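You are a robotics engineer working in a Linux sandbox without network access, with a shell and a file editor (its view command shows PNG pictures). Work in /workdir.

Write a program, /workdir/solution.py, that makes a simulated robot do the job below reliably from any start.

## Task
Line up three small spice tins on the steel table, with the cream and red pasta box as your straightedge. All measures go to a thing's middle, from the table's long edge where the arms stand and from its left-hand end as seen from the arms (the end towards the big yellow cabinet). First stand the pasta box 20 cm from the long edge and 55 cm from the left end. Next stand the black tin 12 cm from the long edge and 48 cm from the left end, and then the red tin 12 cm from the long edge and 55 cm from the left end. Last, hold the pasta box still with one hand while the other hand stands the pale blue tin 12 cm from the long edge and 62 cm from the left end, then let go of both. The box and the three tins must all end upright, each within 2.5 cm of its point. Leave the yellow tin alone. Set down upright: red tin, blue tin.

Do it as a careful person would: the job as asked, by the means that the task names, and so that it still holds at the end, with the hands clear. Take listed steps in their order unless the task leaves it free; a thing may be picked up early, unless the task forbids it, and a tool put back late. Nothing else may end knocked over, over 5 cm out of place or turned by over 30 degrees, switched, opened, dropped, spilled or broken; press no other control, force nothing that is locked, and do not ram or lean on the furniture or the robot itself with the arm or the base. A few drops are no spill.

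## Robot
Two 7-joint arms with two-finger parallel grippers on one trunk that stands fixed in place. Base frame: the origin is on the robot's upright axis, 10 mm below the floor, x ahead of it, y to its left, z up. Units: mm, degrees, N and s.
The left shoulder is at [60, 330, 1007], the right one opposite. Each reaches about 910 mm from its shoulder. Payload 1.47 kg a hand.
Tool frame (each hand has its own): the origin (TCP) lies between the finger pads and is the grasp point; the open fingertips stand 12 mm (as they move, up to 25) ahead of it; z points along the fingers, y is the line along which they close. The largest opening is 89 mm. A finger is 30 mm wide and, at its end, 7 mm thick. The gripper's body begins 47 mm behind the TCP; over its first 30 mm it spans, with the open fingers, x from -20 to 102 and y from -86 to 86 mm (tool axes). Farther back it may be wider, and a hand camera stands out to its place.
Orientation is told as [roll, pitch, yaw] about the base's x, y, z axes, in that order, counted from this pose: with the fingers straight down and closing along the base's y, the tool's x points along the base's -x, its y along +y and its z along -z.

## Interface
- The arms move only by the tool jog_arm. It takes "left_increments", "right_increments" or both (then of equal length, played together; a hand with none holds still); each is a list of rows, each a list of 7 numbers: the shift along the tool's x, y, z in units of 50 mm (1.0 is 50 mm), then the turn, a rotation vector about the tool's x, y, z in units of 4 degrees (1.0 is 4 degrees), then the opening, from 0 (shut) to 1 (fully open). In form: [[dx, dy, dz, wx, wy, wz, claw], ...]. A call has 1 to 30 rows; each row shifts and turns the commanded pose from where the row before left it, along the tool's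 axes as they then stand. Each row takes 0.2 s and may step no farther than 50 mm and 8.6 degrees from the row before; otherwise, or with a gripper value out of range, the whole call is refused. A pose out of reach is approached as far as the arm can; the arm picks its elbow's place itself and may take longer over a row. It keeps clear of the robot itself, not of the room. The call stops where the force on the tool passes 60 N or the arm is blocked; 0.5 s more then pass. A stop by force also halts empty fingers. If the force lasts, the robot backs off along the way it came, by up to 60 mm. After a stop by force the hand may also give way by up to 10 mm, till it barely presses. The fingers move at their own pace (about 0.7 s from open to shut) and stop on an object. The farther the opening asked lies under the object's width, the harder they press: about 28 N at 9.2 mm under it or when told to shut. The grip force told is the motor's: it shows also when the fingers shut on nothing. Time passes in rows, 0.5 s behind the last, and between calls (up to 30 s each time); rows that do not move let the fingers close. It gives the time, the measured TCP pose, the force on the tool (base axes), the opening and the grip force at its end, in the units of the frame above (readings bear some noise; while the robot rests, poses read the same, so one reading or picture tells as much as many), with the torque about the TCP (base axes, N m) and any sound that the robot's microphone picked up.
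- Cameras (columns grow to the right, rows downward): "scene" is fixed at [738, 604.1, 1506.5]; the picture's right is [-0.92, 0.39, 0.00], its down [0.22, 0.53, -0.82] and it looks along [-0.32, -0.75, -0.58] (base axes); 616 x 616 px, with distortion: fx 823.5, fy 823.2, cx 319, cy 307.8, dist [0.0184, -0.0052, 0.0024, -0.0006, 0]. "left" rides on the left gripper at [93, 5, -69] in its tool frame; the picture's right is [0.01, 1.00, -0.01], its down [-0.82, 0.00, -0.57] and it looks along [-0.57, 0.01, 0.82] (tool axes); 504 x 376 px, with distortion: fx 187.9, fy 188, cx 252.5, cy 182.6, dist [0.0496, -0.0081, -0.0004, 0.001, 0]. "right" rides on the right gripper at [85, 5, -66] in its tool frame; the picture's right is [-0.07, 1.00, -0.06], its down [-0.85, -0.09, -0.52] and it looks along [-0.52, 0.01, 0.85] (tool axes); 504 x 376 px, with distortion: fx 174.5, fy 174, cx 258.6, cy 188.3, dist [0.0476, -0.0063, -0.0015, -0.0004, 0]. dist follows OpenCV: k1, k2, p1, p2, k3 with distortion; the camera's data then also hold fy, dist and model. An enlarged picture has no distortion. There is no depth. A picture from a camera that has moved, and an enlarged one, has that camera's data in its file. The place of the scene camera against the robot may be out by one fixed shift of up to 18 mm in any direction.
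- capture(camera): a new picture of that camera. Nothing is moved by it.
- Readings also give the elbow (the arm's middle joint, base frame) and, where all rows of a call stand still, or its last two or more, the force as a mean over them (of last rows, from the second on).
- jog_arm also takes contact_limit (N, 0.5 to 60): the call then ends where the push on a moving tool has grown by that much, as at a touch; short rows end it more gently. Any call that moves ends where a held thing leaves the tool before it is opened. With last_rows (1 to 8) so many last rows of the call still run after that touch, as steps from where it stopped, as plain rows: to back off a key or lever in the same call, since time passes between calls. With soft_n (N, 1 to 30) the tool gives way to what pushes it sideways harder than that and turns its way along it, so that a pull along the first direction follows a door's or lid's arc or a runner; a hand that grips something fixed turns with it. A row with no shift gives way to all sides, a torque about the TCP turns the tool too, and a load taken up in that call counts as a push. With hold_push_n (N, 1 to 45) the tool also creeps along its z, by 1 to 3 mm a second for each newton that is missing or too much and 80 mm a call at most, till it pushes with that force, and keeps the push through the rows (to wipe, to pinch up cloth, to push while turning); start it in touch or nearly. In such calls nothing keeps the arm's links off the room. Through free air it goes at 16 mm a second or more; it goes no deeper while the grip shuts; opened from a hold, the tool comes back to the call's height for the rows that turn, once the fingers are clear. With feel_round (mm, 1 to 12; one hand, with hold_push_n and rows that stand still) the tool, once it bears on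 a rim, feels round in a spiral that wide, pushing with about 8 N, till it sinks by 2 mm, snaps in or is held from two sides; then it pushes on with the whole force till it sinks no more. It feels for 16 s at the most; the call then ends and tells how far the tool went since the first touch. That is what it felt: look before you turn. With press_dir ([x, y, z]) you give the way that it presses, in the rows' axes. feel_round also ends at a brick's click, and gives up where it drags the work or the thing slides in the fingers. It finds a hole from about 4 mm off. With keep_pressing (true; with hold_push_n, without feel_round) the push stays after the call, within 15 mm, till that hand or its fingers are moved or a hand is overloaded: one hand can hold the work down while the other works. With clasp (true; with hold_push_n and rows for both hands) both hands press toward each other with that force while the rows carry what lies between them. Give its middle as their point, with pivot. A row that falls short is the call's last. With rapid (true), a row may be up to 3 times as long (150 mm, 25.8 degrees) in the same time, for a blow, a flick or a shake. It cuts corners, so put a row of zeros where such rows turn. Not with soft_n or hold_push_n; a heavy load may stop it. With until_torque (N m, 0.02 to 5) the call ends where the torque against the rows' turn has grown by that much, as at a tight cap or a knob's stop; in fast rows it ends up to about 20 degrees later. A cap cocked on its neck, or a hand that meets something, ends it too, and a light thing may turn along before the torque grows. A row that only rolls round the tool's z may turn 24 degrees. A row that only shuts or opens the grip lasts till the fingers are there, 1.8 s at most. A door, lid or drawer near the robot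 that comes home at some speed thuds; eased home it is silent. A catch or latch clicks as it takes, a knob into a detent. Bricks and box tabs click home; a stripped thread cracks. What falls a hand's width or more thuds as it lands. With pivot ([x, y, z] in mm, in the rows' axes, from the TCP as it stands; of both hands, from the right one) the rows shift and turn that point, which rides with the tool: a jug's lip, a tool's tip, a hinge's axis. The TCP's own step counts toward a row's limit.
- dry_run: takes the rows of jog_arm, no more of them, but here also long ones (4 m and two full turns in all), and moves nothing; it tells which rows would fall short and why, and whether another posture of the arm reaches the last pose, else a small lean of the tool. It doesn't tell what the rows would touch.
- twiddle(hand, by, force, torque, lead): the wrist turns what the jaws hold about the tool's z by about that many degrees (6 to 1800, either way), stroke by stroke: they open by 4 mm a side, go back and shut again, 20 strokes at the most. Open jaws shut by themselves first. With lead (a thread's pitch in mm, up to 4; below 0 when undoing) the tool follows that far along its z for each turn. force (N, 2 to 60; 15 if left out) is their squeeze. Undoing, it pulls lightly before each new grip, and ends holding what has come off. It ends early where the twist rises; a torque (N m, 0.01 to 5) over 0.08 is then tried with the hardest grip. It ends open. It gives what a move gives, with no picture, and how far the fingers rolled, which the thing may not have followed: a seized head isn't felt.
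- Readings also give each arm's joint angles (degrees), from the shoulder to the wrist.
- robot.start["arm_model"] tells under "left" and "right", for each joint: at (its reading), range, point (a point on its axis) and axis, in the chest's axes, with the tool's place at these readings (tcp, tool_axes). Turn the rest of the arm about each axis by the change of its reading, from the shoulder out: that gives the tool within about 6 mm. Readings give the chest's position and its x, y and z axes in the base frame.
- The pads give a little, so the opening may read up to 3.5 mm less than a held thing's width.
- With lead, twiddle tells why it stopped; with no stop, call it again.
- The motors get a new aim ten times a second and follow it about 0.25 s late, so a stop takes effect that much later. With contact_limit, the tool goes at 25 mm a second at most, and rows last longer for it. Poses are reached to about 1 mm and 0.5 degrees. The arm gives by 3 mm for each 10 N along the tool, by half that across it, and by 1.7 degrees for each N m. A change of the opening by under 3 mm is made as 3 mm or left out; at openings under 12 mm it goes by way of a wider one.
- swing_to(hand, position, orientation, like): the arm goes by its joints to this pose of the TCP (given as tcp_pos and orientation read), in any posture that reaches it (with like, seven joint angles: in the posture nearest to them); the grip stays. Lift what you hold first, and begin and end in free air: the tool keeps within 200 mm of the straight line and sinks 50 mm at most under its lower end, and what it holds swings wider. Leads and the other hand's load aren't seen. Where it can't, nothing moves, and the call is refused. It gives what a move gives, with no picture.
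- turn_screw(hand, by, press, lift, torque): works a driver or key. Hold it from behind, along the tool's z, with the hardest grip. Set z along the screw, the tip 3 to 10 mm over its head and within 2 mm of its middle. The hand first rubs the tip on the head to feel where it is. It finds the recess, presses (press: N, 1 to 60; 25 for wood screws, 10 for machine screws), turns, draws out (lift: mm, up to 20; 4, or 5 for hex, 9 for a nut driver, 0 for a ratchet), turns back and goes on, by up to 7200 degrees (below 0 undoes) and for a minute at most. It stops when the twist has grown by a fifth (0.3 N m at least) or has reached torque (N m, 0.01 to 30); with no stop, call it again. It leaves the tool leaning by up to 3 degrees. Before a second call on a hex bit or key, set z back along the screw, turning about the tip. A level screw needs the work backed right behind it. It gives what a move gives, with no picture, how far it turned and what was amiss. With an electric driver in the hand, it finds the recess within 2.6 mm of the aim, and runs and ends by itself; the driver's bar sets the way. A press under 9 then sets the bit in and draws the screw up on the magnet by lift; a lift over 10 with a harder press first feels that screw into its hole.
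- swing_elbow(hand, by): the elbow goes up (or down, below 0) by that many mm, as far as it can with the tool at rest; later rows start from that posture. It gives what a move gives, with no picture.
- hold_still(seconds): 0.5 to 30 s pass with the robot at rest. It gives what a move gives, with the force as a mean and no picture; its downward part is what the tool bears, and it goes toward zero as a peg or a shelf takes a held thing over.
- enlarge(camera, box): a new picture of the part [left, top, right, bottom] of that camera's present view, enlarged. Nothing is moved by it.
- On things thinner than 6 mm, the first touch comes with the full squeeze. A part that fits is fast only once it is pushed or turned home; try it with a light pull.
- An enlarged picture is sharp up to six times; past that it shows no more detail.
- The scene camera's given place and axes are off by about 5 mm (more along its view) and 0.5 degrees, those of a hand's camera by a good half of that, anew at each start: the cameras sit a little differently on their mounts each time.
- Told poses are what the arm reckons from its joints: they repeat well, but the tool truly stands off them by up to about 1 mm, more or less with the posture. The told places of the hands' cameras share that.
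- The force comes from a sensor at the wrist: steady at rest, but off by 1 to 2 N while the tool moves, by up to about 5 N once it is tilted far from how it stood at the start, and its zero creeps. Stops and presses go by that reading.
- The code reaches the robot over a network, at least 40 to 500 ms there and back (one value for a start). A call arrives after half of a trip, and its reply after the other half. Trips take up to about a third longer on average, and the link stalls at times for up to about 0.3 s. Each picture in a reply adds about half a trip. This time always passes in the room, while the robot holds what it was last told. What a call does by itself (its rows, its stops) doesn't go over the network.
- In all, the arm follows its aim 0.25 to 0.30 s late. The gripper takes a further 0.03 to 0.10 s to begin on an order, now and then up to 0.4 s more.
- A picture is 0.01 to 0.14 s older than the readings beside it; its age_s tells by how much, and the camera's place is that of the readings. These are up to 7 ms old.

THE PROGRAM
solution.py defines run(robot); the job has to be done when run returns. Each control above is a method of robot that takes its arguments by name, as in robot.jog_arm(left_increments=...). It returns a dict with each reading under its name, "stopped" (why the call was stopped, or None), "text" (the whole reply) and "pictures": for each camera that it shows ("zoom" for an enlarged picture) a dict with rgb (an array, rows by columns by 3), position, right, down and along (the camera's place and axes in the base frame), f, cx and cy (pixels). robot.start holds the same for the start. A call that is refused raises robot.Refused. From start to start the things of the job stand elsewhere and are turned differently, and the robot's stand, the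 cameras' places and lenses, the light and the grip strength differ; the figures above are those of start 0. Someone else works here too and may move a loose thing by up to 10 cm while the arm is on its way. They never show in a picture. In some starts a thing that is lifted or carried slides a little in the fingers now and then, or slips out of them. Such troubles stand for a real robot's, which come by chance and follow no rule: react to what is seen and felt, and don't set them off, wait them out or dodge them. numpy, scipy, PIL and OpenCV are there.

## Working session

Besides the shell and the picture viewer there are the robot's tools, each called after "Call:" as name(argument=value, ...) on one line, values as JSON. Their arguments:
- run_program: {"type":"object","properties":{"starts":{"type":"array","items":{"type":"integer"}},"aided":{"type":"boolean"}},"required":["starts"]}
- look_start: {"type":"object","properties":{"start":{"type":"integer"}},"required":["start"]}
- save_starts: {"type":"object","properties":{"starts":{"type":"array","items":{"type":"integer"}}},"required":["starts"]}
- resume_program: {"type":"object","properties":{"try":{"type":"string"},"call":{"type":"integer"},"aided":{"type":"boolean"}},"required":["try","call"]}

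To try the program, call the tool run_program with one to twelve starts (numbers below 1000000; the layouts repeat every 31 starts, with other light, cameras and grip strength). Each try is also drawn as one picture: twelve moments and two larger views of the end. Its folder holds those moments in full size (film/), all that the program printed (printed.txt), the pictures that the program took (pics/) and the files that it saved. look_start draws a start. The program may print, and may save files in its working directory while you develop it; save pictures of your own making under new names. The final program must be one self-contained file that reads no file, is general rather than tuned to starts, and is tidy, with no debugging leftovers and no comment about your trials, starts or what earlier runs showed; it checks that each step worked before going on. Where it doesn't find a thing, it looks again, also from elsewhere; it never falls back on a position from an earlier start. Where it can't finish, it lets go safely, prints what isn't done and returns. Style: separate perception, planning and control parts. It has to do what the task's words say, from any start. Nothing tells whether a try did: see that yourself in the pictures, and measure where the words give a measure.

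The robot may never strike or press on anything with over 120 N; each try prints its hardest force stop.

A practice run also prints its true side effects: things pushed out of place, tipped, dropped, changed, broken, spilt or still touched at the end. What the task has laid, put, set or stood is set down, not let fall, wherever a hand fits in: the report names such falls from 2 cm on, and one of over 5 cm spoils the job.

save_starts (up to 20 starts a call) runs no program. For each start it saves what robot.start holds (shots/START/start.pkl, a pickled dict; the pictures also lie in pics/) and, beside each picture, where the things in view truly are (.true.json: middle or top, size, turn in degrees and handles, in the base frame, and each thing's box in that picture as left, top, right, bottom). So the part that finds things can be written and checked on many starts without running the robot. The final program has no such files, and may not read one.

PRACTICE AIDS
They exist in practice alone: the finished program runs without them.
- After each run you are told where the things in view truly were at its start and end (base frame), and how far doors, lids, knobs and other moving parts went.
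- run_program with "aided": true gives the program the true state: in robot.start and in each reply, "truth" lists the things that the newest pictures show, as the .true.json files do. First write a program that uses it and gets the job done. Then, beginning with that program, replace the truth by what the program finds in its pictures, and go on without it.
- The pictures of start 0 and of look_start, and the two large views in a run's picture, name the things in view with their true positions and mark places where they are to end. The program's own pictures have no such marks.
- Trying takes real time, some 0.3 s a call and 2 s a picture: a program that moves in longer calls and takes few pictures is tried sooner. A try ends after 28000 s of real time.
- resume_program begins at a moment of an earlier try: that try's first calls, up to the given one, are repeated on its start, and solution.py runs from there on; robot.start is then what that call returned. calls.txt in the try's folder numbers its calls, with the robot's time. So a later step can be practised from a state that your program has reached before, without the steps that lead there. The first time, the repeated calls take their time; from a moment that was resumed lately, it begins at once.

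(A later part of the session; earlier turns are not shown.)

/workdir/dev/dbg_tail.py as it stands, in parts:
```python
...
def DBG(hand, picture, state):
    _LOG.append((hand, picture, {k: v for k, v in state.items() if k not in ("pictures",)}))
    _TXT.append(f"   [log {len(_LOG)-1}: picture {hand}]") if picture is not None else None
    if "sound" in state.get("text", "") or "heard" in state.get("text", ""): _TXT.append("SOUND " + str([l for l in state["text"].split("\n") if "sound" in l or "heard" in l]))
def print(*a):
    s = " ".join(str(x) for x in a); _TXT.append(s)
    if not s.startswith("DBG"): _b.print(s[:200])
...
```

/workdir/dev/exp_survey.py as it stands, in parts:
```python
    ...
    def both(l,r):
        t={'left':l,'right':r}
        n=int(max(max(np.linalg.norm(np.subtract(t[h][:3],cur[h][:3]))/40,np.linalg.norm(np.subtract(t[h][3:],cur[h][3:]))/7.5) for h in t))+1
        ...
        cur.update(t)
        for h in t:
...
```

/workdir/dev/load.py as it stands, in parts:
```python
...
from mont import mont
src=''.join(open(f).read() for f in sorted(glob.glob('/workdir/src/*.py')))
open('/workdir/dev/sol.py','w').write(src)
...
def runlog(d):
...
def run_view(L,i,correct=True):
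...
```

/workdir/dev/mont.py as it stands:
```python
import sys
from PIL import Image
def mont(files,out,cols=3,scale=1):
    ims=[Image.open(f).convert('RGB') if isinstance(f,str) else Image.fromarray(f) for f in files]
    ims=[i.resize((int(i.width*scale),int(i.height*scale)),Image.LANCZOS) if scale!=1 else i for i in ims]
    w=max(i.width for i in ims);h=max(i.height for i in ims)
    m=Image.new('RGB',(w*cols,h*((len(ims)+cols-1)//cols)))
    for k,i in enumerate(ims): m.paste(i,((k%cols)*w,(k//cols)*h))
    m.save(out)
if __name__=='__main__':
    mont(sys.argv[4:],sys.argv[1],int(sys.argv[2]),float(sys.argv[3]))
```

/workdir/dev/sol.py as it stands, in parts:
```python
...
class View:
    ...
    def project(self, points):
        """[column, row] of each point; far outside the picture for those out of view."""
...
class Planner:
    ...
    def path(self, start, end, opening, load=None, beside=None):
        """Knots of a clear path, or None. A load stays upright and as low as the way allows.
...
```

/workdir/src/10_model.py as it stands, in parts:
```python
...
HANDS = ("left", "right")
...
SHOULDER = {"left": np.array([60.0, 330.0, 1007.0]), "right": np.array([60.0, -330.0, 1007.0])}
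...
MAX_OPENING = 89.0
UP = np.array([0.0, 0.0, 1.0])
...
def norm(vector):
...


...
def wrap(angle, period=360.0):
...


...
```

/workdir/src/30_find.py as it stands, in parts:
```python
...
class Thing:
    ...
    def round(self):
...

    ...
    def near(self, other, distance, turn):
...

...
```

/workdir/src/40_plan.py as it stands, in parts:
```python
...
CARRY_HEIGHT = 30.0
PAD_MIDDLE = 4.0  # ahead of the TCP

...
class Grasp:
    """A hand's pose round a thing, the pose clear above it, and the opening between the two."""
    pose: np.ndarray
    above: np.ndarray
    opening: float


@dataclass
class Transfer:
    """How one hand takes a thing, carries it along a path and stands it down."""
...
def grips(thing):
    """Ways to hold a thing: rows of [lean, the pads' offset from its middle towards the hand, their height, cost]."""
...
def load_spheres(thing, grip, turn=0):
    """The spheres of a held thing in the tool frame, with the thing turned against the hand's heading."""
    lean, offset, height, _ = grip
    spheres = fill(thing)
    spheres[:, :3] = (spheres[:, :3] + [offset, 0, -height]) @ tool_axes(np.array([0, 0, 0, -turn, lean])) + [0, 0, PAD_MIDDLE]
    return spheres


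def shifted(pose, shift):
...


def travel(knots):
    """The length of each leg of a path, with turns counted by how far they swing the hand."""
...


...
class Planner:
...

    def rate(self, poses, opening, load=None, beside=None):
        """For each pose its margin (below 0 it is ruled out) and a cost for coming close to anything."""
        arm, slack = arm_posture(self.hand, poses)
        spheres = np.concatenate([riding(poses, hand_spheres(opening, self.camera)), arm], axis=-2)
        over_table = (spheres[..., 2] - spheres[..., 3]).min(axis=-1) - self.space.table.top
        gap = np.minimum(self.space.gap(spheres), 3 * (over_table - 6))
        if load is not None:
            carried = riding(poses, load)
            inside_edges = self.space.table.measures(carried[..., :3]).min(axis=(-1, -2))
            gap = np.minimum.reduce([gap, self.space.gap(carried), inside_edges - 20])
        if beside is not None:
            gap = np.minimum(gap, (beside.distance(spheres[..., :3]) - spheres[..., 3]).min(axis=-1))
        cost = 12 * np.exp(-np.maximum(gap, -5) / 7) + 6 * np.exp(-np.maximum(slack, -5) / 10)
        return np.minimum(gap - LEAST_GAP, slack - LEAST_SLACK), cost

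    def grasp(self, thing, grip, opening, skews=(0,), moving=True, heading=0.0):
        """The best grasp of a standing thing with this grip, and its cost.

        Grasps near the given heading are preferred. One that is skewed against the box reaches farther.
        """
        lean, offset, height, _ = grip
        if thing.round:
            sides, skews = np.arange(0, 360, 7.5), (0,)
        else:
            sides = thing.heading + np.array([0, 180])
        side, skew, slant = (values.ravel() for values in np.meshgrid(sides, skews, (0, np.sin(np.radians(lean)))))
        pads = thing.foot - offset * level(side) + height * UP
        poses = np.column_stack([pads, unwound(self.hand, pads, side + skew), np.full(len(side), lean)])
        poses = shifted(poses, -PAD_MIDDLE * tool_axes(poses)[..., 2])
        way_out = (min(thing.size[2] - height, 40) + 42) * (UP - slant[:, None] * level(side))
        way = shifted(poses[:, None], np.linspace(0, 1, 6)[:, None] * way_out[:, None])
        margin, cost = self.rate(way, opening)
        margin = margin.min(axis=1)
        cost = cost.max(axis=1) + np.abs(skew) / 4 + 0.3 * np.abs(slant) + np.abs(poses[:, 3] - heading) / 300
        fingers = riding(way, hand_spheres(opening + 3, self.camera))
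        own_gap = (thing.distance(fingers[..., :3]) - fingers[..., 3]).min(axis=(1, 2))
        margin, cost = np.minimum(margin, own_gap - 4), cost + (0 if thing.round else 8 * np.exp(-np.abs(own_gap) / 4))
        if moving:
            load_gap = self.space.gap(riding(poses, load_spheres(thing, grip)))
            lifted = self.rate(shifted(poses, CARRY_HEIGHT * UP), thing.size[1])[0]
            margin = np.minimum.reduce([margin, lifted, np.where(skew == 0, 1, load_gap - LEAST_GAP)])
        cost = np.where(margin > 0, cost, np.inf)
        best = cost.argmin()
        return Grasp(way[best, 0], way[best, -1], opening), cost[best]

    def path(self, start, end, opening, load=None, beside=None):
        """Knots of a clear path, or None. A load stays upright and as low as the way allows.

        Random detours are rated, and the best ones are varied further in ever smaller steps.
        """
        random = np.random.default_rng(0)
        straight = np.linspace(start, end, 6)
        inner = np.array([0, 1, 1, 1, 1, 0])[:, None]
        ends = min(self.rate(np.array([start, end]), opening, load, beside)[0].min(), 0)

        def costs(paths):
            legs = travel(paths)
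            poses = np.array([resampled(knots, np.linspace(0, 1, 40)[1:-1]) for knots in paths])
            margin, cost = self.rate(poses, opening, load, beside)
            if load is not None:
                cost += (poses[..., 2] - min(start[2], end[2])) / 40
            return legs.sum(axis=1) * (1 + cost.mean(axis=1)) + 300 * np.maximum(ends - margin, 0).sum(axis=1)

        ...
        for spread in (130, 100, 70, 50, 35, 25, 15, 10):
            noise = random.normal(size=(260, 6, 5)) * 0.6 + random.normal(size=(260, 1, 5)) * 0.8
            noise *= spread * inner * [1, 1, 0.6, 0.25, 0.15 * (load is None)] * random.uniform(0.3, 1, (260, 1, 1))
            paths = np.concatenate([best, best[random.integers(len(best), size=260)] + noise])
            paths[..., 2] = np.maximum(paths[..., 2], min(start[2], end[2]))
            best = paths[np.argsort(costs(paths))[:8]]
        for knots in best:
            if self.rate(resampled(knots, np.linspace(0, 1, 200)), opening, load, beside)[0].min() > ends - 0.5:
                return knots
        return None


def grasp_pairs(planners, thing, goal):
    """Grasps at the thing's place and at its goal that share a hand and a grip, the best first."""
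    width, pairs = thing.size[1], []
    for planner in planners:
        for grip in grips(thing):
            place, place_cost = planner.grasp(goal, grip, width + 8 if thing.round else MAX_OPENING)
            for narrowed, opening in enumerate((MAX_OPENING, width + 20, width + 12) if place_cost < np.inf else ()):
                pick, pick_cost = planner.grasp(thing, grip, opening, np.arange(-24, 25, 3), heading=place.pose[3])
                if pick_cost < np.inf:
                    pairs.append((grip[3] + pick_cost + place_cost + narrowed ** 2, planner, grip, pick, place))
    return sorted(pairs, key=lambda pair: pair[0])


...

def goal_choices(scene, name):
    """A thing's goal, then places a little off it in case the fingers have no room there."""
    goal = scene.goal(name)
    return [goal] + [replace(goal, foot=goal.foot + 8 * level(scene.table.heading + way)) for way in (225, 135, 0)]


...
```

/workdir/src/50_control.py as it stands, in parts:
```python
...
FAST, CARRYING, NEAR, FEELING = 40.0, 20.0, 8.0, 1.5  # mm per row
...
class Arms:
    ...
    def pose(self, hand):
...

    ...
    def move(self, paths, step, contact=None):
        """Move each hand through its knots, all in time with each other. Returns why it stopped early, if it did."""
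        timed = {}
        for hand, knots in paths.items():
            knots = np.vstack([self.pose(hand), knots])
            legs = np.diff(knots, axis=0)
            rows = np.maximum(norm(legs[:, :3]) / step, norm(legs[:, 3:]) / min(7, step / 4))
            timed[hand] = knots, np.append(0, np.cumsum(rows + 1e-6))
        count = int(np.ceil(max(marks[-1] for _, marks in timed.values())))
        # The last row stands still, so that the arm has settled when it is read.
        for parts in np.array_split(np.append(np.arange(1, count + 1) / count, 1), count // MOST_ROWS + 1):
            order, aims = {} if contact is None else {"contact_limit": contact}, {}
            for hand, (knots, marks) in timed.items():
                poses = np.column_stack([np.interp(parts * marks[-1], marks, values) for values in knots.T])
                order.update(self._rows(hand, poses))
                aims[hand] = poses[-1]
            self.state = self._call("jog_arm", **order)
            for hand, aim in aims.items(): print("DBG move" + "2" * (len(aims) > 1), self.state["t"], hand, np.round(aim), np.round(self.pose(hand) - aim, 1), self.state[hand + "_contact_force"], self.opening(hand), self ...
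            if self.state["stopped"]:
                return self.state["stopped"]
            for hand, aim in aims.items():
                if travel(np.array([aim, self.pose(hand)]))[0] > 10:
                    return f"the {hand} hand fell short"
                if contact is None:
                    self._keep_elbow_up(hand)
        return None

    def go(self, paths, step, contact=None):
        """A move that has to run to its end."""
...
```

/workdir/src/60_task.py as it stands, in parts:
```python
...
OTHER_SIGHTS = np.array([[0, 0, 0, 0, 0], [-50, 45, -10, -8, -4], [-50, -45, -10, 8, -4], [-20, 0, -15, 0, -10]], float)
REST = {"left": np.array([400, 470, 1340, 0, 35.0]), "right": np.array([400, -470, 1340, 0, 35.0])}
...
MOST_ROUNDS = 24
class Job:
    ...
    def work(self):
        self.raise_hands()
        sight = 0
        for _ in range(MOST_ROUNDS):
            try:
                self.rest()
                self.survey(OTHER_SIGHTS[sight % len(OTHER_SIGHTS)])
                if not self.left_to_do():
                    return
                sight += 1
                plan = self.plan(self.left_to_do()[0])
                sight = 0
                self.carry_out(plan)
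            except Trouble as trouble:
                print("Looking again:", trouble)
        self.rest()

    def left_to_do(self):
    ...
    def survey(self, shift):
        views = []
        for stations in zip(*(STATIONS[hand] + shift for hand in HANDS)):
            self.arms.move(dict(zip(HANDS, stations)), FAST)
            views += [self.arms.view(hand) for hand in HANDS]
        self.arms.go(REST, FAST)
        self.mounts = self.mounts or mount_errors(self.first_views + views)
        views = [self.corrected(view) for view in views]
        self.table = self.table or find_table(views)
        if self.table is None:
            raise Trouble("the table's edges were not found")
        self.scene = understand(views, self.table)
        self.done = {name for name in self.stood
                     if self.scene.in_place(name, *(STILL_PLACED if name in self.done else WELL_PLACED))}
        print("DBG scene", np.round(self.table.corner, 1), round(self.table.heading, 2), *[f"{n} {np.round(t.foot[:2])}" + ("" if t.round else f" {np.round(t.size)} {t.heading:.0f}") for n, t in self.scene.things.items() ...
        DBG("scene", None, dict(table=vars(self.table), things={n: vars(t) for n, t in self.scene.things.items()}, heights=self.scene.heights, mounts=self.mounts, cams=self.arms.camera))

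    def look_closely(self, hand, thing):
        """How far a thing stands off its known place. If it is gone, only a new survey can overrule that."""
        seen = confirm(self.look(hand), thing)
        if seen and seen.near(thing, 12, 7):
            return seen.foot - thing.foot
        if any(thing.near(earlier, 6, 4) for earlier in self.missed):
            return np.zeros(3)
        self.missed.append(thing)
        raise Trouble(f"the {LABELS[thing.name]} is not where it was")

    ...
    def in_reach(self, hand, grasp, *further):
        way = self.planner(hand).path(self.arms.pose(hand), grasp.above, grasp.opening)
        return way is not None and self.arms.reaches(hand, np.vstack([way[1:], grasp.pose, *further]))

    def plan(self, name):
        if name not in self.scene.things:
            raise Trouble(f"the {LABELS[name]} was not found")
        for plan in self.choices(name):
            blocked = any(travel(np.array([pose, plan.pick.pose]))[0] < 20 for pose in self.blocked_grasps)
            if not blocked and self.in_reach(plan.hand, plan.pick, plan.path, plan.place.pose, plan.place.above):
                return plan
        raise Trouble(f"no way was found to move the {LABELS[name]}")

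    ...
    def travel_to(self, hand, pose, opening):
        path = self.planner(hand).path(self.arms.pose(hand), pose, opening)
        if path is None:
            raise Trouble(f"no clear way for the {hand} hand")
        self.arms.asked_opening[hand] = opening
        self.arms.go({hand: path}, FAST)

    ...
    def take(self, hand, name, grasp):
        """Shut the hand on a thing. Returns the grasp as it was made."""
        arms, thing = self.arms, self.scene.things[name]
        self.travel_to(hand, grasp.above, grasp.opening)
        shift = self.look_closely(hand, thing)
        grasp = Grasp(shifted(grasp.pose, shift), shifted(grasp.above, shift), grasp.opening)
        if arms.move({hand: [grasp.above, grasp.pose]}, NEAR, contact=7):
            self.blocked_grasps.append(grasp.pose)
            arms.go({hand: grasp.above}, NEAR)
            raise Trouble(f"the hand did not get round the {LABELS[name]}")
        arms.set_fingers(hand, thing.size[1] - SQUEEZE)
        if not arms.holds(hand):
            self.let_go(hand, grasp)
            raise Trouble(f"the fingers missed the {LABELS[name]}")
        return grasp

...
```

```bash
cd /workdir; grep -v "move2\|\[log" runs/008_start2/dbg.txt | head -32 | cut -c1-330
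```

```text
DBG elbow left 31 5 
DBG elbow right 36 6 
DBG elbow right 40 6 
DBG scene [460.2 460.2 898.5] -2.19 red [485. 117.] yellow [762. -20.] black [512. 202.] blue [ 503. -314.] box [619. 156.] [122.  52. 177.] 88 done set()
DBG plan box right 4.6 [ 48.  32. 155.   4.] [ 618.  121. 1056.   88.   48.] 89 [ 638. -132. 1056.   88.   48.] skew 0 rise 30.0
DBG move 53.7 right [ 618.  121. 1120.   88.   48.] [-4.   2.9  1.2  0.2 -0.1] [-0.2, -0.1, 0.4] 88.8 0.2 [ 28  30   1  67  46  63 -74] 
DBG confirm box [1.5 1.7 0. ] [-0.  -0.2 -0.1] -0.0 1.0
DBG move 57.9 right [ 619.  122. 1056.   88.   48.] [ 0.3 -0.4 -1.   0.2  0.1] [0.1, 0.1, 0.4] 88.8 0.0 [ 27  31   3  75  49  56 -81] 
DBG fingers 59.6 right 40.3 50.0 25.5 [0.2, 0.4, 0.5] [0.07, -0.04, 0.04] 
DBG move 61.4 right [ 618.  121. 1086.   88.   48.] [ 0.1 -0.1 -0.8 -0.3 -0.1] [0.3, -0.2, -2.2] 50.0 25.1 [ 27  30   2  73  47  58 -77] 
DBG move 65.0 right [ 638. -132. 1086.   88.   48.] [ 0.5  0.9  0.3 -0.1 -0.1] [0.1, 0.1, -2.5] 50.0 25.7 [  5  19  -3  85  50  77 -98] 
DBG move 71.3 right [ 638. -132. 1048.   88.   48.] [ 0.7  1.   7.7 -0.2  0.1] [0.1, 0.0, -1.2] 50.0 25.1 [   8   20   -6   89   52   75 -101] stopped in row 25 (right hand): the force on the tool changed by as much as was asked; the commanded pose now lies on the row's line, as far along as the tool got
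DBG fingers 72.8 right 89.0 88.8 0.0 [-0.1, -0.1, 0.4] [-0.05, -0.01, -0.01] 
DBG move 75.6 right [ 638. -131. 1120.   88.   48.] [-0.6 -0.5  0.  -0.1  0. ] [0.0, -0.2, 0.2] 88.8 0.0 [  7  19  -5  80  50  81 -94] 
DBG move 80.3 right [ 400. -470. 1340.    0.   35.] [ 1.3 -0.9  0.4  0.2  0.1] [0.2, -0.3, 0.0] 88.8 0.1 [-18 -30  -8  94  11  84 -25] 
DBG elbow left 55 5 
DBG elbow right 53 5 
DBG scene [460.2 460.2 898.5] -2.19 red [485. 117.] yellow [762. -20.] black [512. 202.] blue [ 503. -314.] box [640. -97.] [123.  52. 177.] 87 done {'box'}
DBG plan black left 2.6 [55.  0. 40.  1.] [ 515.  203.  941. -157.   55.] 89 [558. -24. 941.   0.  55.] skew 0 rise 214.0
DBG move 115.6 left [ 515.  203. 1005. -157.   55.] [ 0.1 -1.   0.5 -0.2  0. ] [-0.6, -0.3, -1.2] 88.8 0.2 [   1   44    2   55   26  129 -147] 
DBG confirm black [-1.  4. 62.] 0.55
DBG move 119.7 left [ 514.  207.  941. -157.   55.] [-0.4 -0.   0.   0.5  0.2] [-0.5, -0.4, -1.0] 88.8 0.0 [   1   45    2   65   23  120 -151] 
DBG fingers 121.3 left 36.0 46.4 27.6 [-0.6, -0.5, -0.6] [0.02, 0.06, 0.01] 
DBG move 123.1 left [ 515.  203.  971. -157.   55.] [ 0.5  0.4 -0.4 -0.1 -0.1] [-0.5, -0.4, -1.9] 46.8 27.9 [   1   44    3   61   24  124 -149] 
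DBG move 127.2 left [ 619.  110. 1130.  -53.   55.] [-14.6  29.5 -33.5 -22.4   0. ] [0.9, 0.9, -0.6] 35.7 0.0 [  3   4   0 106  60  64 -98] stopped in row 17 (left hand): the held thing left the tool; the commanded pose is now the measured one
SOUND ['heard: thud']
SOUND ['heard: thud']
DBG fingers 128.9 left 56.0 55.6 0.1 [0.6, 0.7, -0.3] [-0.07, 0.07, -0.08] 
DBG move 131.5 left [ 604.  139. 1160.  -75.   55.] [ 0.3  0.6  0.2 -0.1  0. ] [0.6, 0.6, -0.2] 55.6 0.1 [  3   3  -1  99  57  70 -90] 
Looking again: the black tin slipped out of the fingers
DBG move 135.9 left [ 400.  470. 1340.    0.   35.] [-2.  -0.4  0.5  0.1  0. ] [1.3, 0.3, 0.3] 55.6 0.0 [-26 -30  -4  95  15  85 -28] 
DBG elbow left 45 4 
```

```bash
cd /workdir && grep -v "move\|\[log" runs/008_start0/dbg.txt | cut -c1-170; grep "plan\|scene\|elbow\|dry" runs/008_start14/dbg.txt | cut -c1-170
```

```text
DBG elbow right 40 7 
DBG elbow right 46 6 
DBG scene [473.  404.8 908.7] -3.15 yellow [761. -82.] red [505.  85.] blue [ 514. -309.] black [545. 217.] box [618. 167.] [135.  58. 195.] 87 done set()
DBG plan box left 4.9 [ 78.  37. 140.   4.] [ 620.  208. 1049.  -93.   78.] 89 [ 645. -115. 1049.  -93.   78.] skew 0 rise 30.0
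DBG confirm box [0.2 0.4 0. ] [ 0.  -0.8 -0.2] -0.4 1.0
DBG fingers 54.3 left 46.4 55.7 23.6 [-2.7, 0.1, 1.2] [0.13, -0.1, 0.32] 
DBG fingers 68.0 left 89.0 88.9 0.1 [-2.5, -0.3, 1.1] [0.17, -0.09, 0.36] 
DBG elbow left 49 4 
DBG elbow right 100 5 
DBG scene [473.  404.8 908.7] -3.15 red [505.  85.] black [545. 217.] blue [ 514. -309.] yellow [761. -82.] box [ 643. -156.] [137.  59. 194.] 87 done {'box'}
DBG plan black right 1.0 [50.  0. 40.  1.] [542. 217. 952.  -7.  50.] 89 [563. -80. 952. -15.  50.] skew 0 rise 30.0
DBG elbow right 48 4 
DBG confirm black [ 0. -4. 62.] 0.64
DBG fingers 118.4 right 36.0 47.3 28.0 [0.4, -0.2, 0.4] [0.01, 0.04, 0.01] 
DBG fingers 132.1 right 56.0 56.1 0.1 [0.4, -0.2, 0.4] [0.03, 0.08, 0.03] 
DBG elbow right 83 13 
DBG elbow left 53 5 
DBG elbow right 41 15 
DBG elbow right 41 5 
DBG scene [473.  404.8 908.7] -3.15 red [505.  85.] black [569. -79.] blue [ 514. -309.] yellow [761. -82.] box [ 643. -156.] [136.  59. 195.] 87 done {'box', 'black'}
DBG plan red right 5.3 [35.  0. 40.  0.] [505.  82. 952.  82.  35.] 89 [ 561. -153.  952.   45.   35.] skew 0 rise 30.0
DBG confirm red [-8. -3. 62.] 0.09
Looking again: the red tin is not where it was
DBG elbow left 56 7 
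DBG elbow right 48 5 
DBG elbow right 33 5 
DBG scene [473.  404.8 908.7] -3.15 red [545. 140.] black [569. -79.] blue [ 514. -309.] yellow [761. -82.] box [ 643. -156.] [136.  59. 194.] 87 done {'box', 'black'}
DBG plan red right 5.2 [35.  0. 40.  0.] [544. 138. 952.  82.  35.] 89 [ 561. -153.  952.   45.   35.] skew 0 rise 32.0
DBG confirm red [ 2.  0. 62.] 0.62
DBG fingers 223.1 right 36.0 47.3 27.6 [0.0, -0.1, 0.0] [0.04, 0.0, 0.0] 
DBG fingers 236.7 right 56.0 56.1 0.1 [-0.1, 0.1, 0.1] [-0.02, 0.0, 0.0] 
DBG elbow left 58 6 
DBG elbow right 66 4 
DBG scene [473.  404.8 908.7] -3.15 black [569. -77.] blue [ 514. -309.] red [ 563. -151.] yellow [761. -82.] box [ 643. -156.] [137.  59. 194.] 87 done {'box', 'black', 
DBG plan blue right 3.4 [-5.  0. 40.  1.] [ 514. -309.  953. -135.   -5.] 89 [ 558. -221.  953. -135.   -5.] skew 0 rise 30.0
DBG confirm box [-0.4 -1.6  0. ] [-0.2 -0.5 -2. ] 0.4 1.0
DBG fingers 284.2 left 47.1 55.7 24.0 [-2.8, 0.3, 0.5] [-0.04, -0.19, 0.26] 
DBG confirm blue [-4.  2. 62.] 0.62
DBG fingers 295.9 right 36.0 48.0 27.5 [0.3, -0.1, 1.1] [0.02, 0.07, 0.01] 
DBG fingers 306.9 right 56.0 55.7 0.2 [0.3, 0.2, 0.1] [-0.02, 0.05, -0.01] 
DBG fingers 311.1 left 89.0 88.9 0.0 [-2.6, -0.1, 0.4] [0.05, -0.21, 0.34] 
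DBG elbow left 67 5 
DBG elbow right 59 4 
DBG scene [473.  404.8 908.7] -3.15 blue [ 561. -221.] black [569. -79.] red [ 563. -151.] yellow [761. -82.] box [ 643. -156.] [136.  59. 194.] 87 done {'box', 'black', 
DBG elbow right 38 6 
DBG elbow right 40 5 
DBG scene [442.9 462.1 898.1] -0.3 black [601. 145.] red [531. 122.] blue [ 593. -305.] yellow [789.  20.] box [683. 156.] [124.  53. 178.] 90 done set()
DBG plan box left 4.2 [ 78.  33. 123.   4.] [ 683.  193. 1022.  -90.   78.] 89 [ 640.  -52. 1022.  -90.   78.] skew 0 rise 30.0
DBG elbow left 45 5 
DBG elbow right 99 5 
DBG scene [442.9 462.1 898.1] -0.3 black [601. 145.] red [531. 122.] yellow [791.  20.] blue [ 593. -305.] box [640. -88.] [126.  54. 178.] 89 done {'box'}
DBG plan black left 1.4 [10.  0. 40.  0.] [601. 145. 942.  30.  10.] 89 [560. -19. 942.  30.  10.] skew 0 rise 30.0
DBG elbow left 41 6 
DBG elbow right 92 5 
DBG scene [442.9 462.1 898.1] -0.3 red [531. 122.] black [558. -19.] yellow [791.  20.] blue [ 593. -305.] box [640. -88.] [126.  54. 178.] 90 done {'box', 'black'}
DBG plan red right 5.0 [-15.   0.  40.   1.] [530. 122. 942. 165. -15.] 89 [559. -88. 942. 135. -15.] skew 0 rise 60.0
DBG elbow left 56 6 
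DBG elbow right 86 5 
DBG scene [442.9 462.1 898.1] -0.3 yellow [789.  20.] blue [ 595. -305.] red [560. -91.] black [558. -19.] box [640. -88.] [126.  54. 178.] 90 done {'black', 'box', 'red'
DBG plan blue right 2.4 [-10.   0.  40.   1.] [ 594. -305.  942. -120.  -10.] 89 [ 559. -159.  942. -120.  -10.] skew 0 rise 31.0
DBG elbow left 59 6 
DBG elbow right 57 23 
DBG scene [442.9 462.1 898.1] -0.3 yellow [791.  20.] black [560. -19.] blue [ 562. -157.] red [560. -91.] box [641. -86.] [125.  54. 178.] 90 done {'blue', 'black', 'box
```

```bash
cd /workdir && cat > /tmp/a.py <<'EOF'
import sys; sys.path.insert(0,'/workdir/dev')
from load import *
L=runlog('008_start2'); idx=[i for i,e in enumerate(L) if e[0]=='scene']
ims=[]
for i in range(idx[2],idx[1],-1):
    if L[i][1] is not None and len(ims)<10:
        v=run_view(L,i); u=v.project(np.array([638,217,925.]))
        ims.append(cv2.resize(cv2.getRectSubPix(v.rgb,(64,64),tuple(map(float,u))),None,fx=4,fy=4,interpolation=cv2.INTER_CUBIC))
mont(ims,'dev/m0.png',5)
pickle.dump(L[:idx[6]+1],open('runs/008_start2/dbg.pkl','wb'))
EOF
python3 /tmp/a.py; du -sh runs; df -h /workdir | tail -1; nproc
```

```text
443M	runs
/dev/vda        252G  1.9G   80G   3% /
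2
```

View /workdir/dev/m0.png

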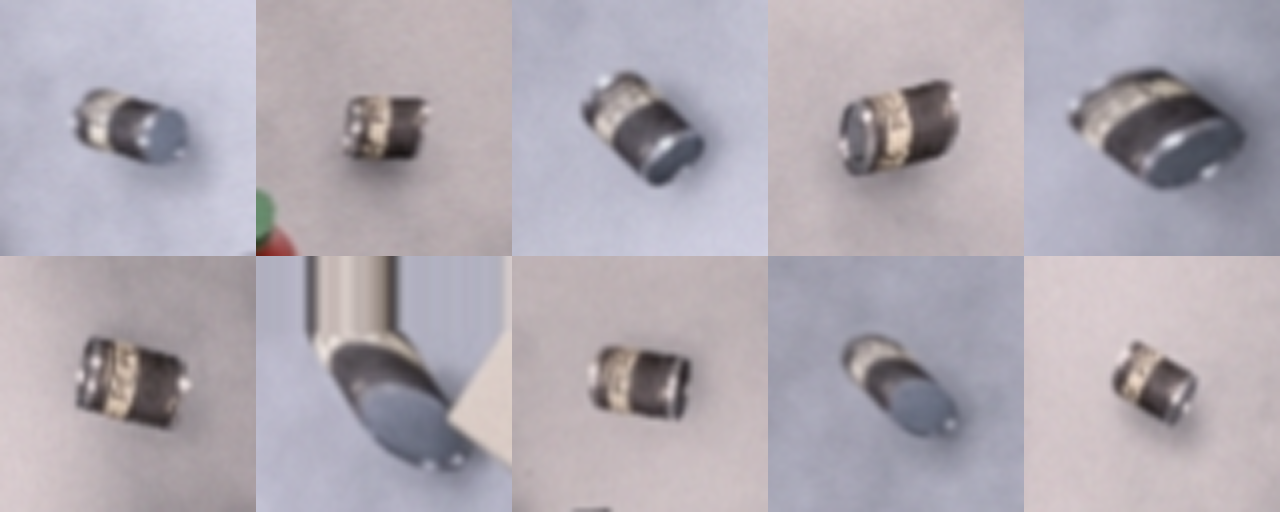

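```bash
cd /workdir && cat > dev/ed.py <<'EOF'
def sub(f,a,b):
    f='/workdir/src/'+f; s=open(f).read(); assert s.count(a)==1,(f,a,s.count(a)); open(f,'w').write(s.replace(a,b))
def between(f,a,z,b):
    """replace from marker a up to (not including) marker z (None: end of file)"""
    f='/workdir/src/'+f; s=open(f).read(); assert s.count(a)==1,(f,a,s.count(a)); i=s.index(a); j=len(s) if z is None else s.index(z,i+1); open(f,'w').write(s[:i]+b+s[j:])
M,V,F,P,C,T='10_model.py','20_view.py','30_find.py','40_plan.py','50_control.py','60_task.py'
EOF
cat > /tmp/e.py <<'EOF'
import sys; sys.path.insert(0,'/workdir/dev')
from ed import *
sub(P,'''    above: np.ndarray
    opening: float
''','''    above: np.ndarray
    opening: float
    cost: float
''')
between(P,'    def grasp(self, thing','        lean, offset, height, _ = grip','''    def grasps(self, thing, grip, opening, skews=(0,), moving=True):
        """The grasps of a thing with this grip: the best one from each side.

        A grasp that is skewed against the box reaches farther.
        """
''')
sub(P," + np.abs(poses[:, 3] - heading) / 300"," + np.abs(poses[:, 3]) / 400")
between(P,'        cost = np.where(margin > 0, cost, np.inf)','    def path(self','''        best = {side[k] // 30: k for k in np.argsort(-cost) if margin[k] > 0}
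        return [Grasp(way[k, 0], way[k, -1], opening, cost[k]) for k in best.values()]

''')
sub(P,'"""Knots of a clear path, or None. A load','"""Knots of a clear path (or None) and its cost. A load')
sub(P,"min(start[2], end[2])) / 40","min(start[2], end[2])) / 15")
sub(P,'''                return knots
        return None
''','''                return knots, costs(knots[None])[0] / PATH_PER_COST
        return None, np.inf
''')
sub(P,"PAD_MIDDLE = 4.0","PATH_PER_COST = 300.0  # mm of free way that weigh as much as one unit of a grasp's cost\nPAD_MIDDLE = 4.0")
between(P,'def grasp_pairs','def goal_choices','''def apart(pose, other):
    return travel(np.array([pose, other]))[0]


def grasp_pairs(planners, thing, goal):
    """Grasps at the thing's place and at its goal that share a hand and a grip."""
    width = thing.size[1]
    for planner in planners:
        for grip in grips(thing):
            places = planner.grasps(goal, grip, width + 8 if thing.round else MAX_OPENING)
            for narrowed, opening in enumerate((MAX_OPENING, width + 20, width + 12) if places else ()):
                for pick in planner.grasps(thing, grip, opening, np.arange(-24, 25, 3)):
                    for place in places:
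                        yield grip[3] + pick.cost + place.cost + narrowed ** 2, planner, grip, pick, place


def plan_transfers(planners, thing, goal, tries=16):
    """Ways to move a thing to a goal, the best first.

    Pairs of grasps are taken up in the order of their cost with a straight, free path;
    one with its true path is handed out once no later pair can beat it.
    """
    pairs = [(cost + apart(pick.pose, place.pose) / PATH_PER_COST, cost, planner, grip, pick, place)
             for cost, planner, grip, pick, place in grasp_pairs(planners, thing, goal)]
    tried, found = [], []
    for at_least, cost, planner, grip, pick, place in sorted(pairs, key=lambda pair: pair[0]):
        if len(tried) == tries:
            break
        if any(hand == planner.hand and apart(pick.pose, a) + apart(place.pose, b) < 40 + 8 * len(tried) for hand, a, b in tried):
            continue
        while found and found[0][0] < at_least + 1:
            print("DBG plan", thing.name, len(tried), *found[0][2])
            yield found.pop(0)[1]
        tried.append((planner.hand, pick.pose, place.pose))
        # A box taken askew may stay so or turn in line with the fingers: there has to be room for both.
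        skew = 0 if thing.round else wrap(thing.heading - pick.pose[3], 180)
        load = np.vstack([load_spheres(thing, grip, turn) for turn in {0, round(skew)}])
        path, path_cost = planner.path(shifted(pick.pose, CARRY_HEIGHT * UP), shifted(place.pose, CARRY_HEIGHT * UP),
                                       thing.size[1], load)
        if path is not None:
            found.append((cost + path_cost, Transfer(planner.hand, pick, path, place, goal)))
            found[-1] += ((planner.hand, np.round([cost, pick.cost, place.cost, path_cost], 1), np.round(grip[1:3]), np.round(pick.pose), round(pick.opening), np.round(place.pose), "skew", round(skew), "rise", np.round(path[:, 2].max() - pick.pose[2])),)  # DBG
            found.sort(key=lambda entry: entry[0])
    for entry in found:
        print("DBG plan", thing.name, len(tried), *entry[2])
        yield entry[1]


def plan_holds(planner, box):
    """Grasps in which a hand can hold the box where it stands, the best first."""
    holds = []
    for grip in grips(box):
        for grasp in planner.grasps(box, grip, MAX_OPENING, moving=False):
            nearer = norm(box.foot - SHOULDER[planner.hand]) - norm(grasp.pose[:3] - SHOULDER[planner.hand])
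            holds.append((grasp.cost + 0.2 * grip[3] - nearer / 15 + abs(grip[0] - 50) / 30, grasp))
    return [grasp for _, grasp in sorted(holds, key=lambda hold: hold[0])]


''')
sub(P,"def rate(self, poses, opening, load=None, beside=None):","def rate(self, poses, opening, load=None):")
between(P,"        if beside is not None:","        cost = 12 *","")
s=open('/workdir/src/'+P).read().replace(", beside=None","").replace(", beside)",")"); open('/workdir/src/'+P,'w').write(s)
sub(C,"travel(np.array([aim, self.pose(hand)]))[0] > 10","apart(aim, self.pose(hand)) > 10")
sub(T,"travel(np.array([pose, plan.pick.pose]))[0] < 20","apart(pose, plan.pick.pose) < 20")
sub(T,"way = self.planner(hand).path(","way, _ = self.planner(hand).path(")
sub(T,"path = self.planner(hand).path(","path, _ = self.planner(hand).path(")
sub(T,"grasp = Grasp(shifted(grasp.pose, shift), shifted(grasp.above, shift), grasp.opening)","grasp = replace(grasp, pose=shifted(grasp.pose, shift), above=shifted(grasp.above, shift))")
sub(T,"            return seen.foot - thing.foot\n","            return np.zeros(3) if seen.near(thing, 6, 7) else seen.foot - thing.foot\n")
sub(T,'''        for _ in range(MOST_ROUNDS):
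            try:
''','''        for _ in range(MOST_ROUNDS):
            if sight == len(OTHER_SIGHTS):
                break
            try:
''')
sub(T,'''                self.survey(OTHER_SIGHTS[sight % len(OTHER_SIGHTS)])
                if not self.left_to_do():
                    return
                sight += 1
''','''                sight += 1
                self.survey(OTHER_SIGHTS[sight - 1])
                if not self.left_to_do():
                    return
''')
sub(C,"                if contact is None:\n","                if contact is None and len(aims) == 1:\n")
sub(T,'''        self.arms.go(REST, FAST)
''','''        self.arms.go(REST, FAST)
        for hand in HANDS:
            self.arms.keep_elbow_up(hand)
''')
s=open('/workdir/src/'+C).read().replace("_keep_elbow_up","keep_elbow_up"); open('/workdir/src/'+C,'w').write(s)
EOF
python3 /tmp/e.py && python3 dev/mock.py 008_start2 | grep -v scene | cut -c1-200; bash dev/build.sh
```

```text
DBG plan box 1 right [4.8 0.5 0.5 0.9] [ 32. 155.] [ 618.  121. 1056.   88.   48.] 89 [ 638. -132. 1056.   88.   48.] skew 0 rise 30.0
DBG plan black 1 left [1.9 0.2 0.6 2.4] [ 0. 40.] [514. 203. 942.  38. -25.] 89 [ 560.  -24.  942. -180.  -25.] skew 0 rise 30.0
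DBG plan red 1 right [5.  0.4 3.7 1.7] [ 0. 40.] [485. 114. 941.  82.  60.] 89 [557. -97. 941.  52.  60.] skew 0 rise 31.0
DBG plan blue 1 right [2.4 0.2 2.  0.6] [ 0. 40.] [ 501. -315.  942.   38.   30.] 89 [ 555. -166.  942.   60.   30.] skew 0 rise 30.0
robot time 219.2 cpu 40
```

Call:
run_program(starts=[2,4,6,13,16,17])

```text
start 2: the program ran to its end; ended at 334 s after 164 calls; force stops 0; side effects: none; picture: runs/009_start2/film.png
truly, at the start (base frame, mm): pasta box middle [619.0, 158.0, 990.0], turned 88.0 degrees; sorting table edge top [563.0, -242.0, 900.0], turned 88.0 degrees; pepper tin middle [513.0, 203.0, 931.0], turned 35.0 degrees; chilli powder tin middle [485.0, 118.0, 931.0], turned -79.0 degrees; aniseed tin middle [501.0, -313.0, 931.0], turned -74.0 degrees; passata bottle middle [542.0, 399.0, 1010.0], turned 160.0 degrees; vinegar bottle middle [606.0, -437.0, 1020.0], turned 38.0 degrees
truly, at the end (base frame, mm): pasta box middle [639.0, -94.0, 990.0], turned 88.0 degrees; sorting table edge top [563.0, -242.0, 900.0], turned 88.0 degrees; pepper tin middle [561.0, -23.0, 931.0], turned 174.0 degrees; chilli powder tin middle [559.0, -93.0, 931.0], turned -26.0 degrees; aniseed tin middle [559.0, -163.0, 931.0], turned -51.0 degrees; passata bottle middle [542.0, 399.0, 1010.0], turned 160.0 degrees; vinegar bottle middle [606.0, -437.0, 1020.0], turned 38.0 degrees; plum tomato middle [536.0, -596.0, 935.0], turned 130.0 degrees
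Looking again: the red tin was not found

start 4: the program ran to its end; ended at 366 s after 192 calls; force stops 0; side effects: none; picture: runs/009_start4/film.png
truly, at the start (base frame, mm): pasta box middle [782.0, 198.0, 998.0], turned 95.0 degrees; sorting table edge top [598.0, -214.0, 902.0], turned 95.0 degrees; pepper tin middle [632.0, 330.0, 933.0], turned -75.0 degrees; chilli powder tin middle [535.0, 134.0, 933.0], turned -15.0 degrees; aniseed tin middle [705.0, -209.0, 933.0], turned 120.0 degrees; passata bottle middle [556.0, -318.0, 1012.0], turned 121.0 degrees
truly, at the end (base frame, mm): pasta box middle [651.0, -48.0, 998.0], turned 94.0 degrees; sorting table edge top [598.0, -214.0, 902.0], turned 95.0 degrees; pepper tin middle [571.0, 3.0, 933.0], turned -136.0 degrees; chilli powder tin middle [574.0, -67.0, 933.0], turned -29.0 degrees; aniseed tin middle [582.0, -137.0, 933.0], turned 127.0 degrees; passata bottle middle [556.0, -318.0, 1012.0], turned 121.0 degrees
Looking again: the red tin was not found

start 6: the program ran to its end; ended at 387 s after 173 calls; force stops 0; side effects: none; picture: runs/009_start6/film.png
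truly, at the start (base frame, mm): pasta box middle [778.0, 190.0, 1003.0], turned 87.0 degrees; sorting table edge top [612.0, -257.0, 903.0], turned 87.0 degrees; pepper tin middle [617.0, 124.0, 934.0], turned -48.0 degrees; chilli powder tin middle [527.0, 75.0, 934.0], turned -9.0 degrees; aniseed tin middle [668.0, -243.0, 934.0], turned 109.0 degrees; vinegar bottle middle [528.0, -425.0, 1023.0], turned 78.0 degrees; passata bottle middle [581.0, 339.0, 1013.0], turned -68.0 degrees
truly, at the end (base frame, mm): pasta box middle [688.0, -109.0, 1003.0], turned 87.0 degrees; sorting table edge top [612.0, -257.0, 903.0], turned 87.0 degrees; pepper tin middle [613.0, -39.0, 934.0], turned -26.0 degrees; chilli powder tin middle [610.0, -108.0, 934.0], turned -47.0 degrees; aniseed tin middle [608.0, -176.0, 934.0], turned 79.0 degrees; vinegar bottle middle [528.0, -425.0, 1023.0], turned 78.0 degrees; passata bottle middle [581.0, 339.0, 1013.0], turned -68.0 degrees

start 13: the program ran to its end; ended at 278 s after 144 calls; force stops 0; side effects: none; picture: runs/009_start13/film.png
truly, at the start (base frame, mm): pasta box middle [701.0, 94.0, 1001.0], turned 88.0 degrees; sorting table edge top [575.0, -311.0, 900.0], turned 88.0 degrees; pepper tin middle [610.0, 136.0, 931.0], turned -94.0 degrees; chilli powder tin middle [510.0, -61.0, 931.0], turned -97.0 degrees; aniseed tin middle [562.0, -362.0, 931.0], turned -108.0 degrees; water bottle middle [536.0, 280.0, 1040.0], turned -4.0 degrees; milk carton middle [694.0, -490.0, 1004.0], turned -36.0 degrees; water bottle middle [795.0, -367.0, 1040.0], turned 28.0 degrees; plum tomato middle [552.0, -665.0, 934.0], turned 131.0 degrees
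truly, at the end (base frame, mm): pasta box middle [649.0, -162.0, 1001.0], turned 88.0 degrees; sorting table edge top [575.0, -311.0, 900.0], turned 88.0 degrees; pepper tin middle [574.0, -94.0, 931.0], turned -154.0 degrees; chilli powder tin middle [569.0, -161.0, 931.0], turned -15.0 degrees; aniseed tin middle [568.0, -232.0, 931.0], turned -139.0 degrees; water bottle middle [536.0, 280.0, 1040.0], turned -4.0 degrees; milk carton middle [694.0, -490.0, 1004.0], turned -36.0 degrees

start 16: the program ran to its end; ended at 231 s after 94 calls; force stops 0; side effects: ziti tipped; pinoli was pushed out of place; picture: runs/009_start16/film.png
truly, at the start (base frame, mm): pasta box middle [771.0, -11.0, 1007.0], turned 84.0 degrees; sorting table edge top [546.0, -342.0, 906.0], turned 84.0 degrees; pepper tin middle [655.0, -7.0, 937.0], turned 24.0 degrees; chilli powder tin middle [572.0, -21.0, 937.0], turned -124.0 degrees; aniseed tin middle [582.0, -479.0, 937.0], turned 119.0 degrees; milk carton middle [629.0, 257.0, 1006.0], turned -106.0 degrees
truly, at the end (base frame, mm): pasta box middle [815.0, -122.0, 975.0], turned 85.0 degrees; sorting table edge top [546.0, -342.0, 906.0], turned 84.0 degrees; pepper tin middle [655.0, -7.0, 937.0], turned 24.0 degrees; chilli powder tin middle [572.0, -21.0, 937.0], turned -124.0 degrees; aniseed tin middle [582.0, -479.0, 937.0], turned 119.0 degrees
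Looking again: no way was found to move the pasta box
Looking again: the pasta box was not found
Looking again: no way was found to move the pasta box
Looking again: the pasta box was not found
Not done: the pasta box was not seen standing at its place.
Not done: the black tin was not seen standing at its place.
Not done: the red tin was not seen standing at its place.
Not done: the pale blue tin was not seen standing at its place.

start 17: the program ran to its end; ended at 437 s after 233 calls; force stops 0; side effects: none; picture: runs/009_start17/film.png
truly, at the start (base frame, mm): pasta box middle [704.0, 181.0, 997.0], turned 83.0 degrees; sorting table edge top [500.0, -348.0, 896.0], turned 83.0 degrees; pepper tin middle [575.0, 97.0, 927.0], turned -82.0 degrees; chilli powder tin middle [504.0, -8.0, 927.0], turned -154.0 degrees; aniseed tin middle [558.0, -342.0, 927.0], turned -1.0 degrees; passata bottle middle [640.0, -49.0, 1006.0], turned 32.0 degrees
truly, at the end (base frame, mm): pasta box middle [586.0, -213.0, 997.0], turned 83.0 degrees; sorting table edge top [500.0, -348.0, 896.0], turned 83.0 degrees; pepper tin middle [519.0, -133.0, 927.0], turned -62.0 degrees; chilli powder tin middle [508.0, -201.0, 927.0], turned -68.0 degrees; aniseed tin middle [502.0, -267.0, 927.0], turned 0.0 degrees
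Looking again: the hand did not get round the pasta box
Looking again: the pale blue tin is not where it was
Looking again: the pale blue tin was not found
Looking again: the pale blue tin was not found
```

```bash
cd /workdir; ls runs/009_start2 runs/009_start2/film; ls runs/009_start2/pics | tail -4; cat runs/009_start2/printed.txt | head -5
```

```text
runs/009_start2:
calls.txt
dbg.pkl
dbg.txt
film
film.png
pics
printed.txt
solution.py

runs/009_start2/film:
00_0s.png
01_22s.png
02_49s.png
03_67s.png
04_90s.png
05_109s.png
06_144s.png
07_177s.png
08_208s.png
09_247s.png
10_290s.png
11_334s.png
194_left.json
194_left.png
195_right.json
195_right.png
Looking again: the red tin was not found
```

```bash
cd /workdir && cat > dev/d.sh <<'EOF'
#!/bin/bash
# d.sh run [pattern-to-drop]: short debug log
grep -v "move2\|\[log\|elbow${2:+\|$2}" /workdir/runs/$1/dbg.txt | sed 's/^DBG //; s/  */ /g; s/\[ /[/g; s/\.\([] ]\)/\1/g; s/stopped in row \([0-9]*\) ([a-z ]*): the force on the tool changed.*/TOUCH row \1/; s/; the commanded.*//' | cut -c1-${W:-200}
EOF
chmod +x dev/d.sh; dev/d.sh 009_start16; echo; dev/d.sh 009_start17 | head -9;  dev/d.sh 009_start17 'move\|fingers\|confirm' | tail -n +3
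```

```text
scene [492.8 367.9 902.4] -6.08 red [572 -23] black [656 -8] blue [583 -481] yellow [847 -143] box [772 -11] [138 58 201] 84 done set()
plan box 1 right [11.2 5.9 0.5 1.1] [38 179] [767 -52 1084 72 54] 89 [629 -242 1084 84 54] skew 12 rise 30.0
move 52.5 right [761 -103 1148 72 54] [-3.1 2.4 -0.8 0.2 0 ] [0.1, 0.2, 0.0] 88.8 0.0 [162 -44 -133 55 17 62 -65] 
confirm box [1.1 1.6 0 ] [0 0.4 0.2] -0.2 1.0
move 57.5 right [767 -52 1084 72 54] [0.9 -0.2 -0.1 0.3 0 ] [0.2, -0.2, 0.4] 88.8 0.1 [167 -48 -134 60 16 52 -67] 
fingers 59.0 right 46.4 68.3 26.9 [-1.8, 0.0, 0.2] [0.26, 0.16, 0.27] 
move 61.0 right [767 -52 1114 72 54] [0.3 0.7 -1.5 -0.5 -0.7] [0.2, 0.1, -5.6] 64.7 26.9 [168 -47 -135 56 14 54 -64] 
move 65.2 right [629 -242 1114 84 54] [0.1 -1 0.5 -0.4 0.4] [1.7, 0.8, 0.5] 61.6 28.6 [121 -28 -116 89 31 73 -92] 
move 67.6 right [629 -242 1076 84 54] [0.6 -0.9 38.6 0 0.4] [0.5, 0.7, 0.4] 61.6 28.0 [122 -27 -118 89 32 74 -92] TOUCH row 4
fingers 69.1 right 89.0 88.8 0.0 [0.0, 0.1, 0.3] [-0.08, 0.0, 0.05] 
move 72.0 right [629 -242 1178 84 54] [0 0.2 0.2 0.1 0.2] [0.2, 0.3, 0.1] 88.8 0.0 [124 -27 -118 79 30 80 -85] 
move 76.9 right [400 -470 1340 0 35] [0.2 0.1 0.7 -0.1 0 ] [0.1, 0.1, 0.1] 88.8 0.1 [85 37 -155 91 50 104 -52] 
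scene [492.8 367.9 902.4] -6.08 red [572 -23] black [656 -8] blue [583 -481] box [869 -127] [135 62 130] 85 done set()
Looking again: no way was found to move the pasta box
scene [492.8 367.9 902.4] -6.08 red [572 -21] black [656 -8] blue [583 -481] done set()
Looking again: the pasta box was not found
scene [492.8 367.9 902.4] -6.08 red [572 -23] black [656 -8] blue [583 -481] box [866 -123] [137 61 135] 85 done set()
Looking again: no way was found to move the pasta box
scene [492.8 367.9 902.4] -6.08 red [572 -23] blue [583 -481] black [656 -8] done set()
Looking again: the pasta box was not found
Not done: the pasta box was not seen standing at its place.
Not done: the black tin was not seen standing at its place.
Not done: the red tin was not seen standing at its place.
Not done: the pale blue tin was not seen standing at its place.

scene [456.6 359.8 895.8] -7.15 red [503 -11] blue [556 -344] black [575 95] yellow [751 -104] box [704 177] [138 58 200] 83 done set()
plan box 3 right [7.6 2.3 0.5 7.5] [38 178] [698 136 1076 83 54] 89 [581 -252 1076 83 54] skew 0 rise 94.0
move 45.0 right [692 85 1140 83 54] [-0.9 0.3 0.6 0 0.2] [-0.3, 0.8, 0.3] 88.8 0.1 [175 -51 -120 54 0 56 -56] 
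confirm box [1.1 2.8 0 ] [-0.8 -0.3 -1.1] -0.1 1.0
move 48.4 right [698 136 1076 83 54] [-2 -14 16.2 0 0.1] [-0.2, 0.8, 0.2] 88.8 0.1 [175 -70 -93 51 -39 57 -42] 
move 50.8 right [692 85 1140 83 54] [-1.1 0.1 0.5 0 0.1] [-0.7, 1.2, 0.1] 88.8 0.1 [171 -66 -90 52 -37 62 -42] 
Looking again: the hand did not get round the pasta box
move 57.4 right [400 -470 1340 0 35] [-1.6 1.2 1.8 -0 0.1] [0.0, -0.8, 0.2] 88.8 0.1 [36 -42 -29 94 -24 88 1] 
scene [456.6 359.8 895.8] -7.15 red [503 -9] blue [556 -344] black [575 95] yellow [751 -104] box [703 177] [137 58 200] 83 done set()
Looking again: the hand did not get round the pasta box
scene [456.6 359.8 895.8] -7.15 red [503 -9] blue [556 -344] black [575 95] yellow [751 -104] box [703 177] [137 58 200] 83 done set()
plan box 4 right [7.5 2.3 0.5 7.8] [38 178] [698 136 1076 83 54] 89 [581 -252 1076 83 54] skew 0 rise 91.0
plan box 4 right [9.5 2.7 0.8 7.7] [51 162] [697 124 1061 83 48] 89 [580 -264 1061 83 48] skew 0 rise 107.0
scene [456.6 359.8 895.8] -7.15 black [575 95] red [503 -9] yellow [751 -104] blue [556 -344] box [585 -216] [138 59 200] 83 done {'box'}
plan black 5 right [1.3 0.2 0.3 2.1] [0 40] [572 97 939 -37 50] 89 [513 -131 939 -15 50] skew 0 rise 30.0
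scene [456.6 359.8 895.8] -7.15 red [503 -9] black [518 -134] yellow [751 -103] blue [556 -344] box [585 -216] [138 59 200] 83 done {'box', 'black'}
plan red 2 right [6.1 0.1 5.6 1.9] [0 40] [501 -7 939 -37 35] 89 [506 -202 939 45 35] skew 0 rise 36.0
scene [456.6 359.8 895.8] -7.15 black [518 -134] red [507 -203] yellow [751 -103] blue [556 -344] box [585 -216] [138 59 200] 83 done {'box', 'black', 'red'}
plan blue 1 right [4.2 0.3 3.2 0.7] [0 40] [556 -345 940 -97 -10] 89 [498 -271 940 -135 -10] skew 0 rise 30.0
Looking again: the pale blue tin is not where it was
scene [456.6 359.8 895.8] -7.15 black [518 -134] yellow [751 -104] red [507 -203] box [585 -216] [138 59 200] 83 done {'box', 'black', 'red'}
Looking again: the pale blue tin was not found
scene [456.6 359.8 895.8] -7.15 yellow [751 -104] black [518 -134] red [505 -203] box [584 -216] [137 58 199] 83 done {'box', 'black', 'red'}
Looking again: the pale blue tin was not found
scene [456.6 359.8 895.8] -7.15 black [520 -134] red [507 -203] yellow [751 -104] blue [604 -390] box [584 -216] [138 58 200] 83 done {'box', 'black', 'red'}
plan blue 1 right [4.4 0.3 3.3 0.7] [0 40] [604 -391 940 -128 -10] 89 [498 -271 940 -135 -10] skew 0 rise 30.0
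scene [456.6 359.8 895.8] -7.15 black [518 -134] blue [499 -268] red [507 -203] yellow [751 -104] box [584 -216] [138 59 200] 83 done {'box', 'black', 'blue', 'red'}
```

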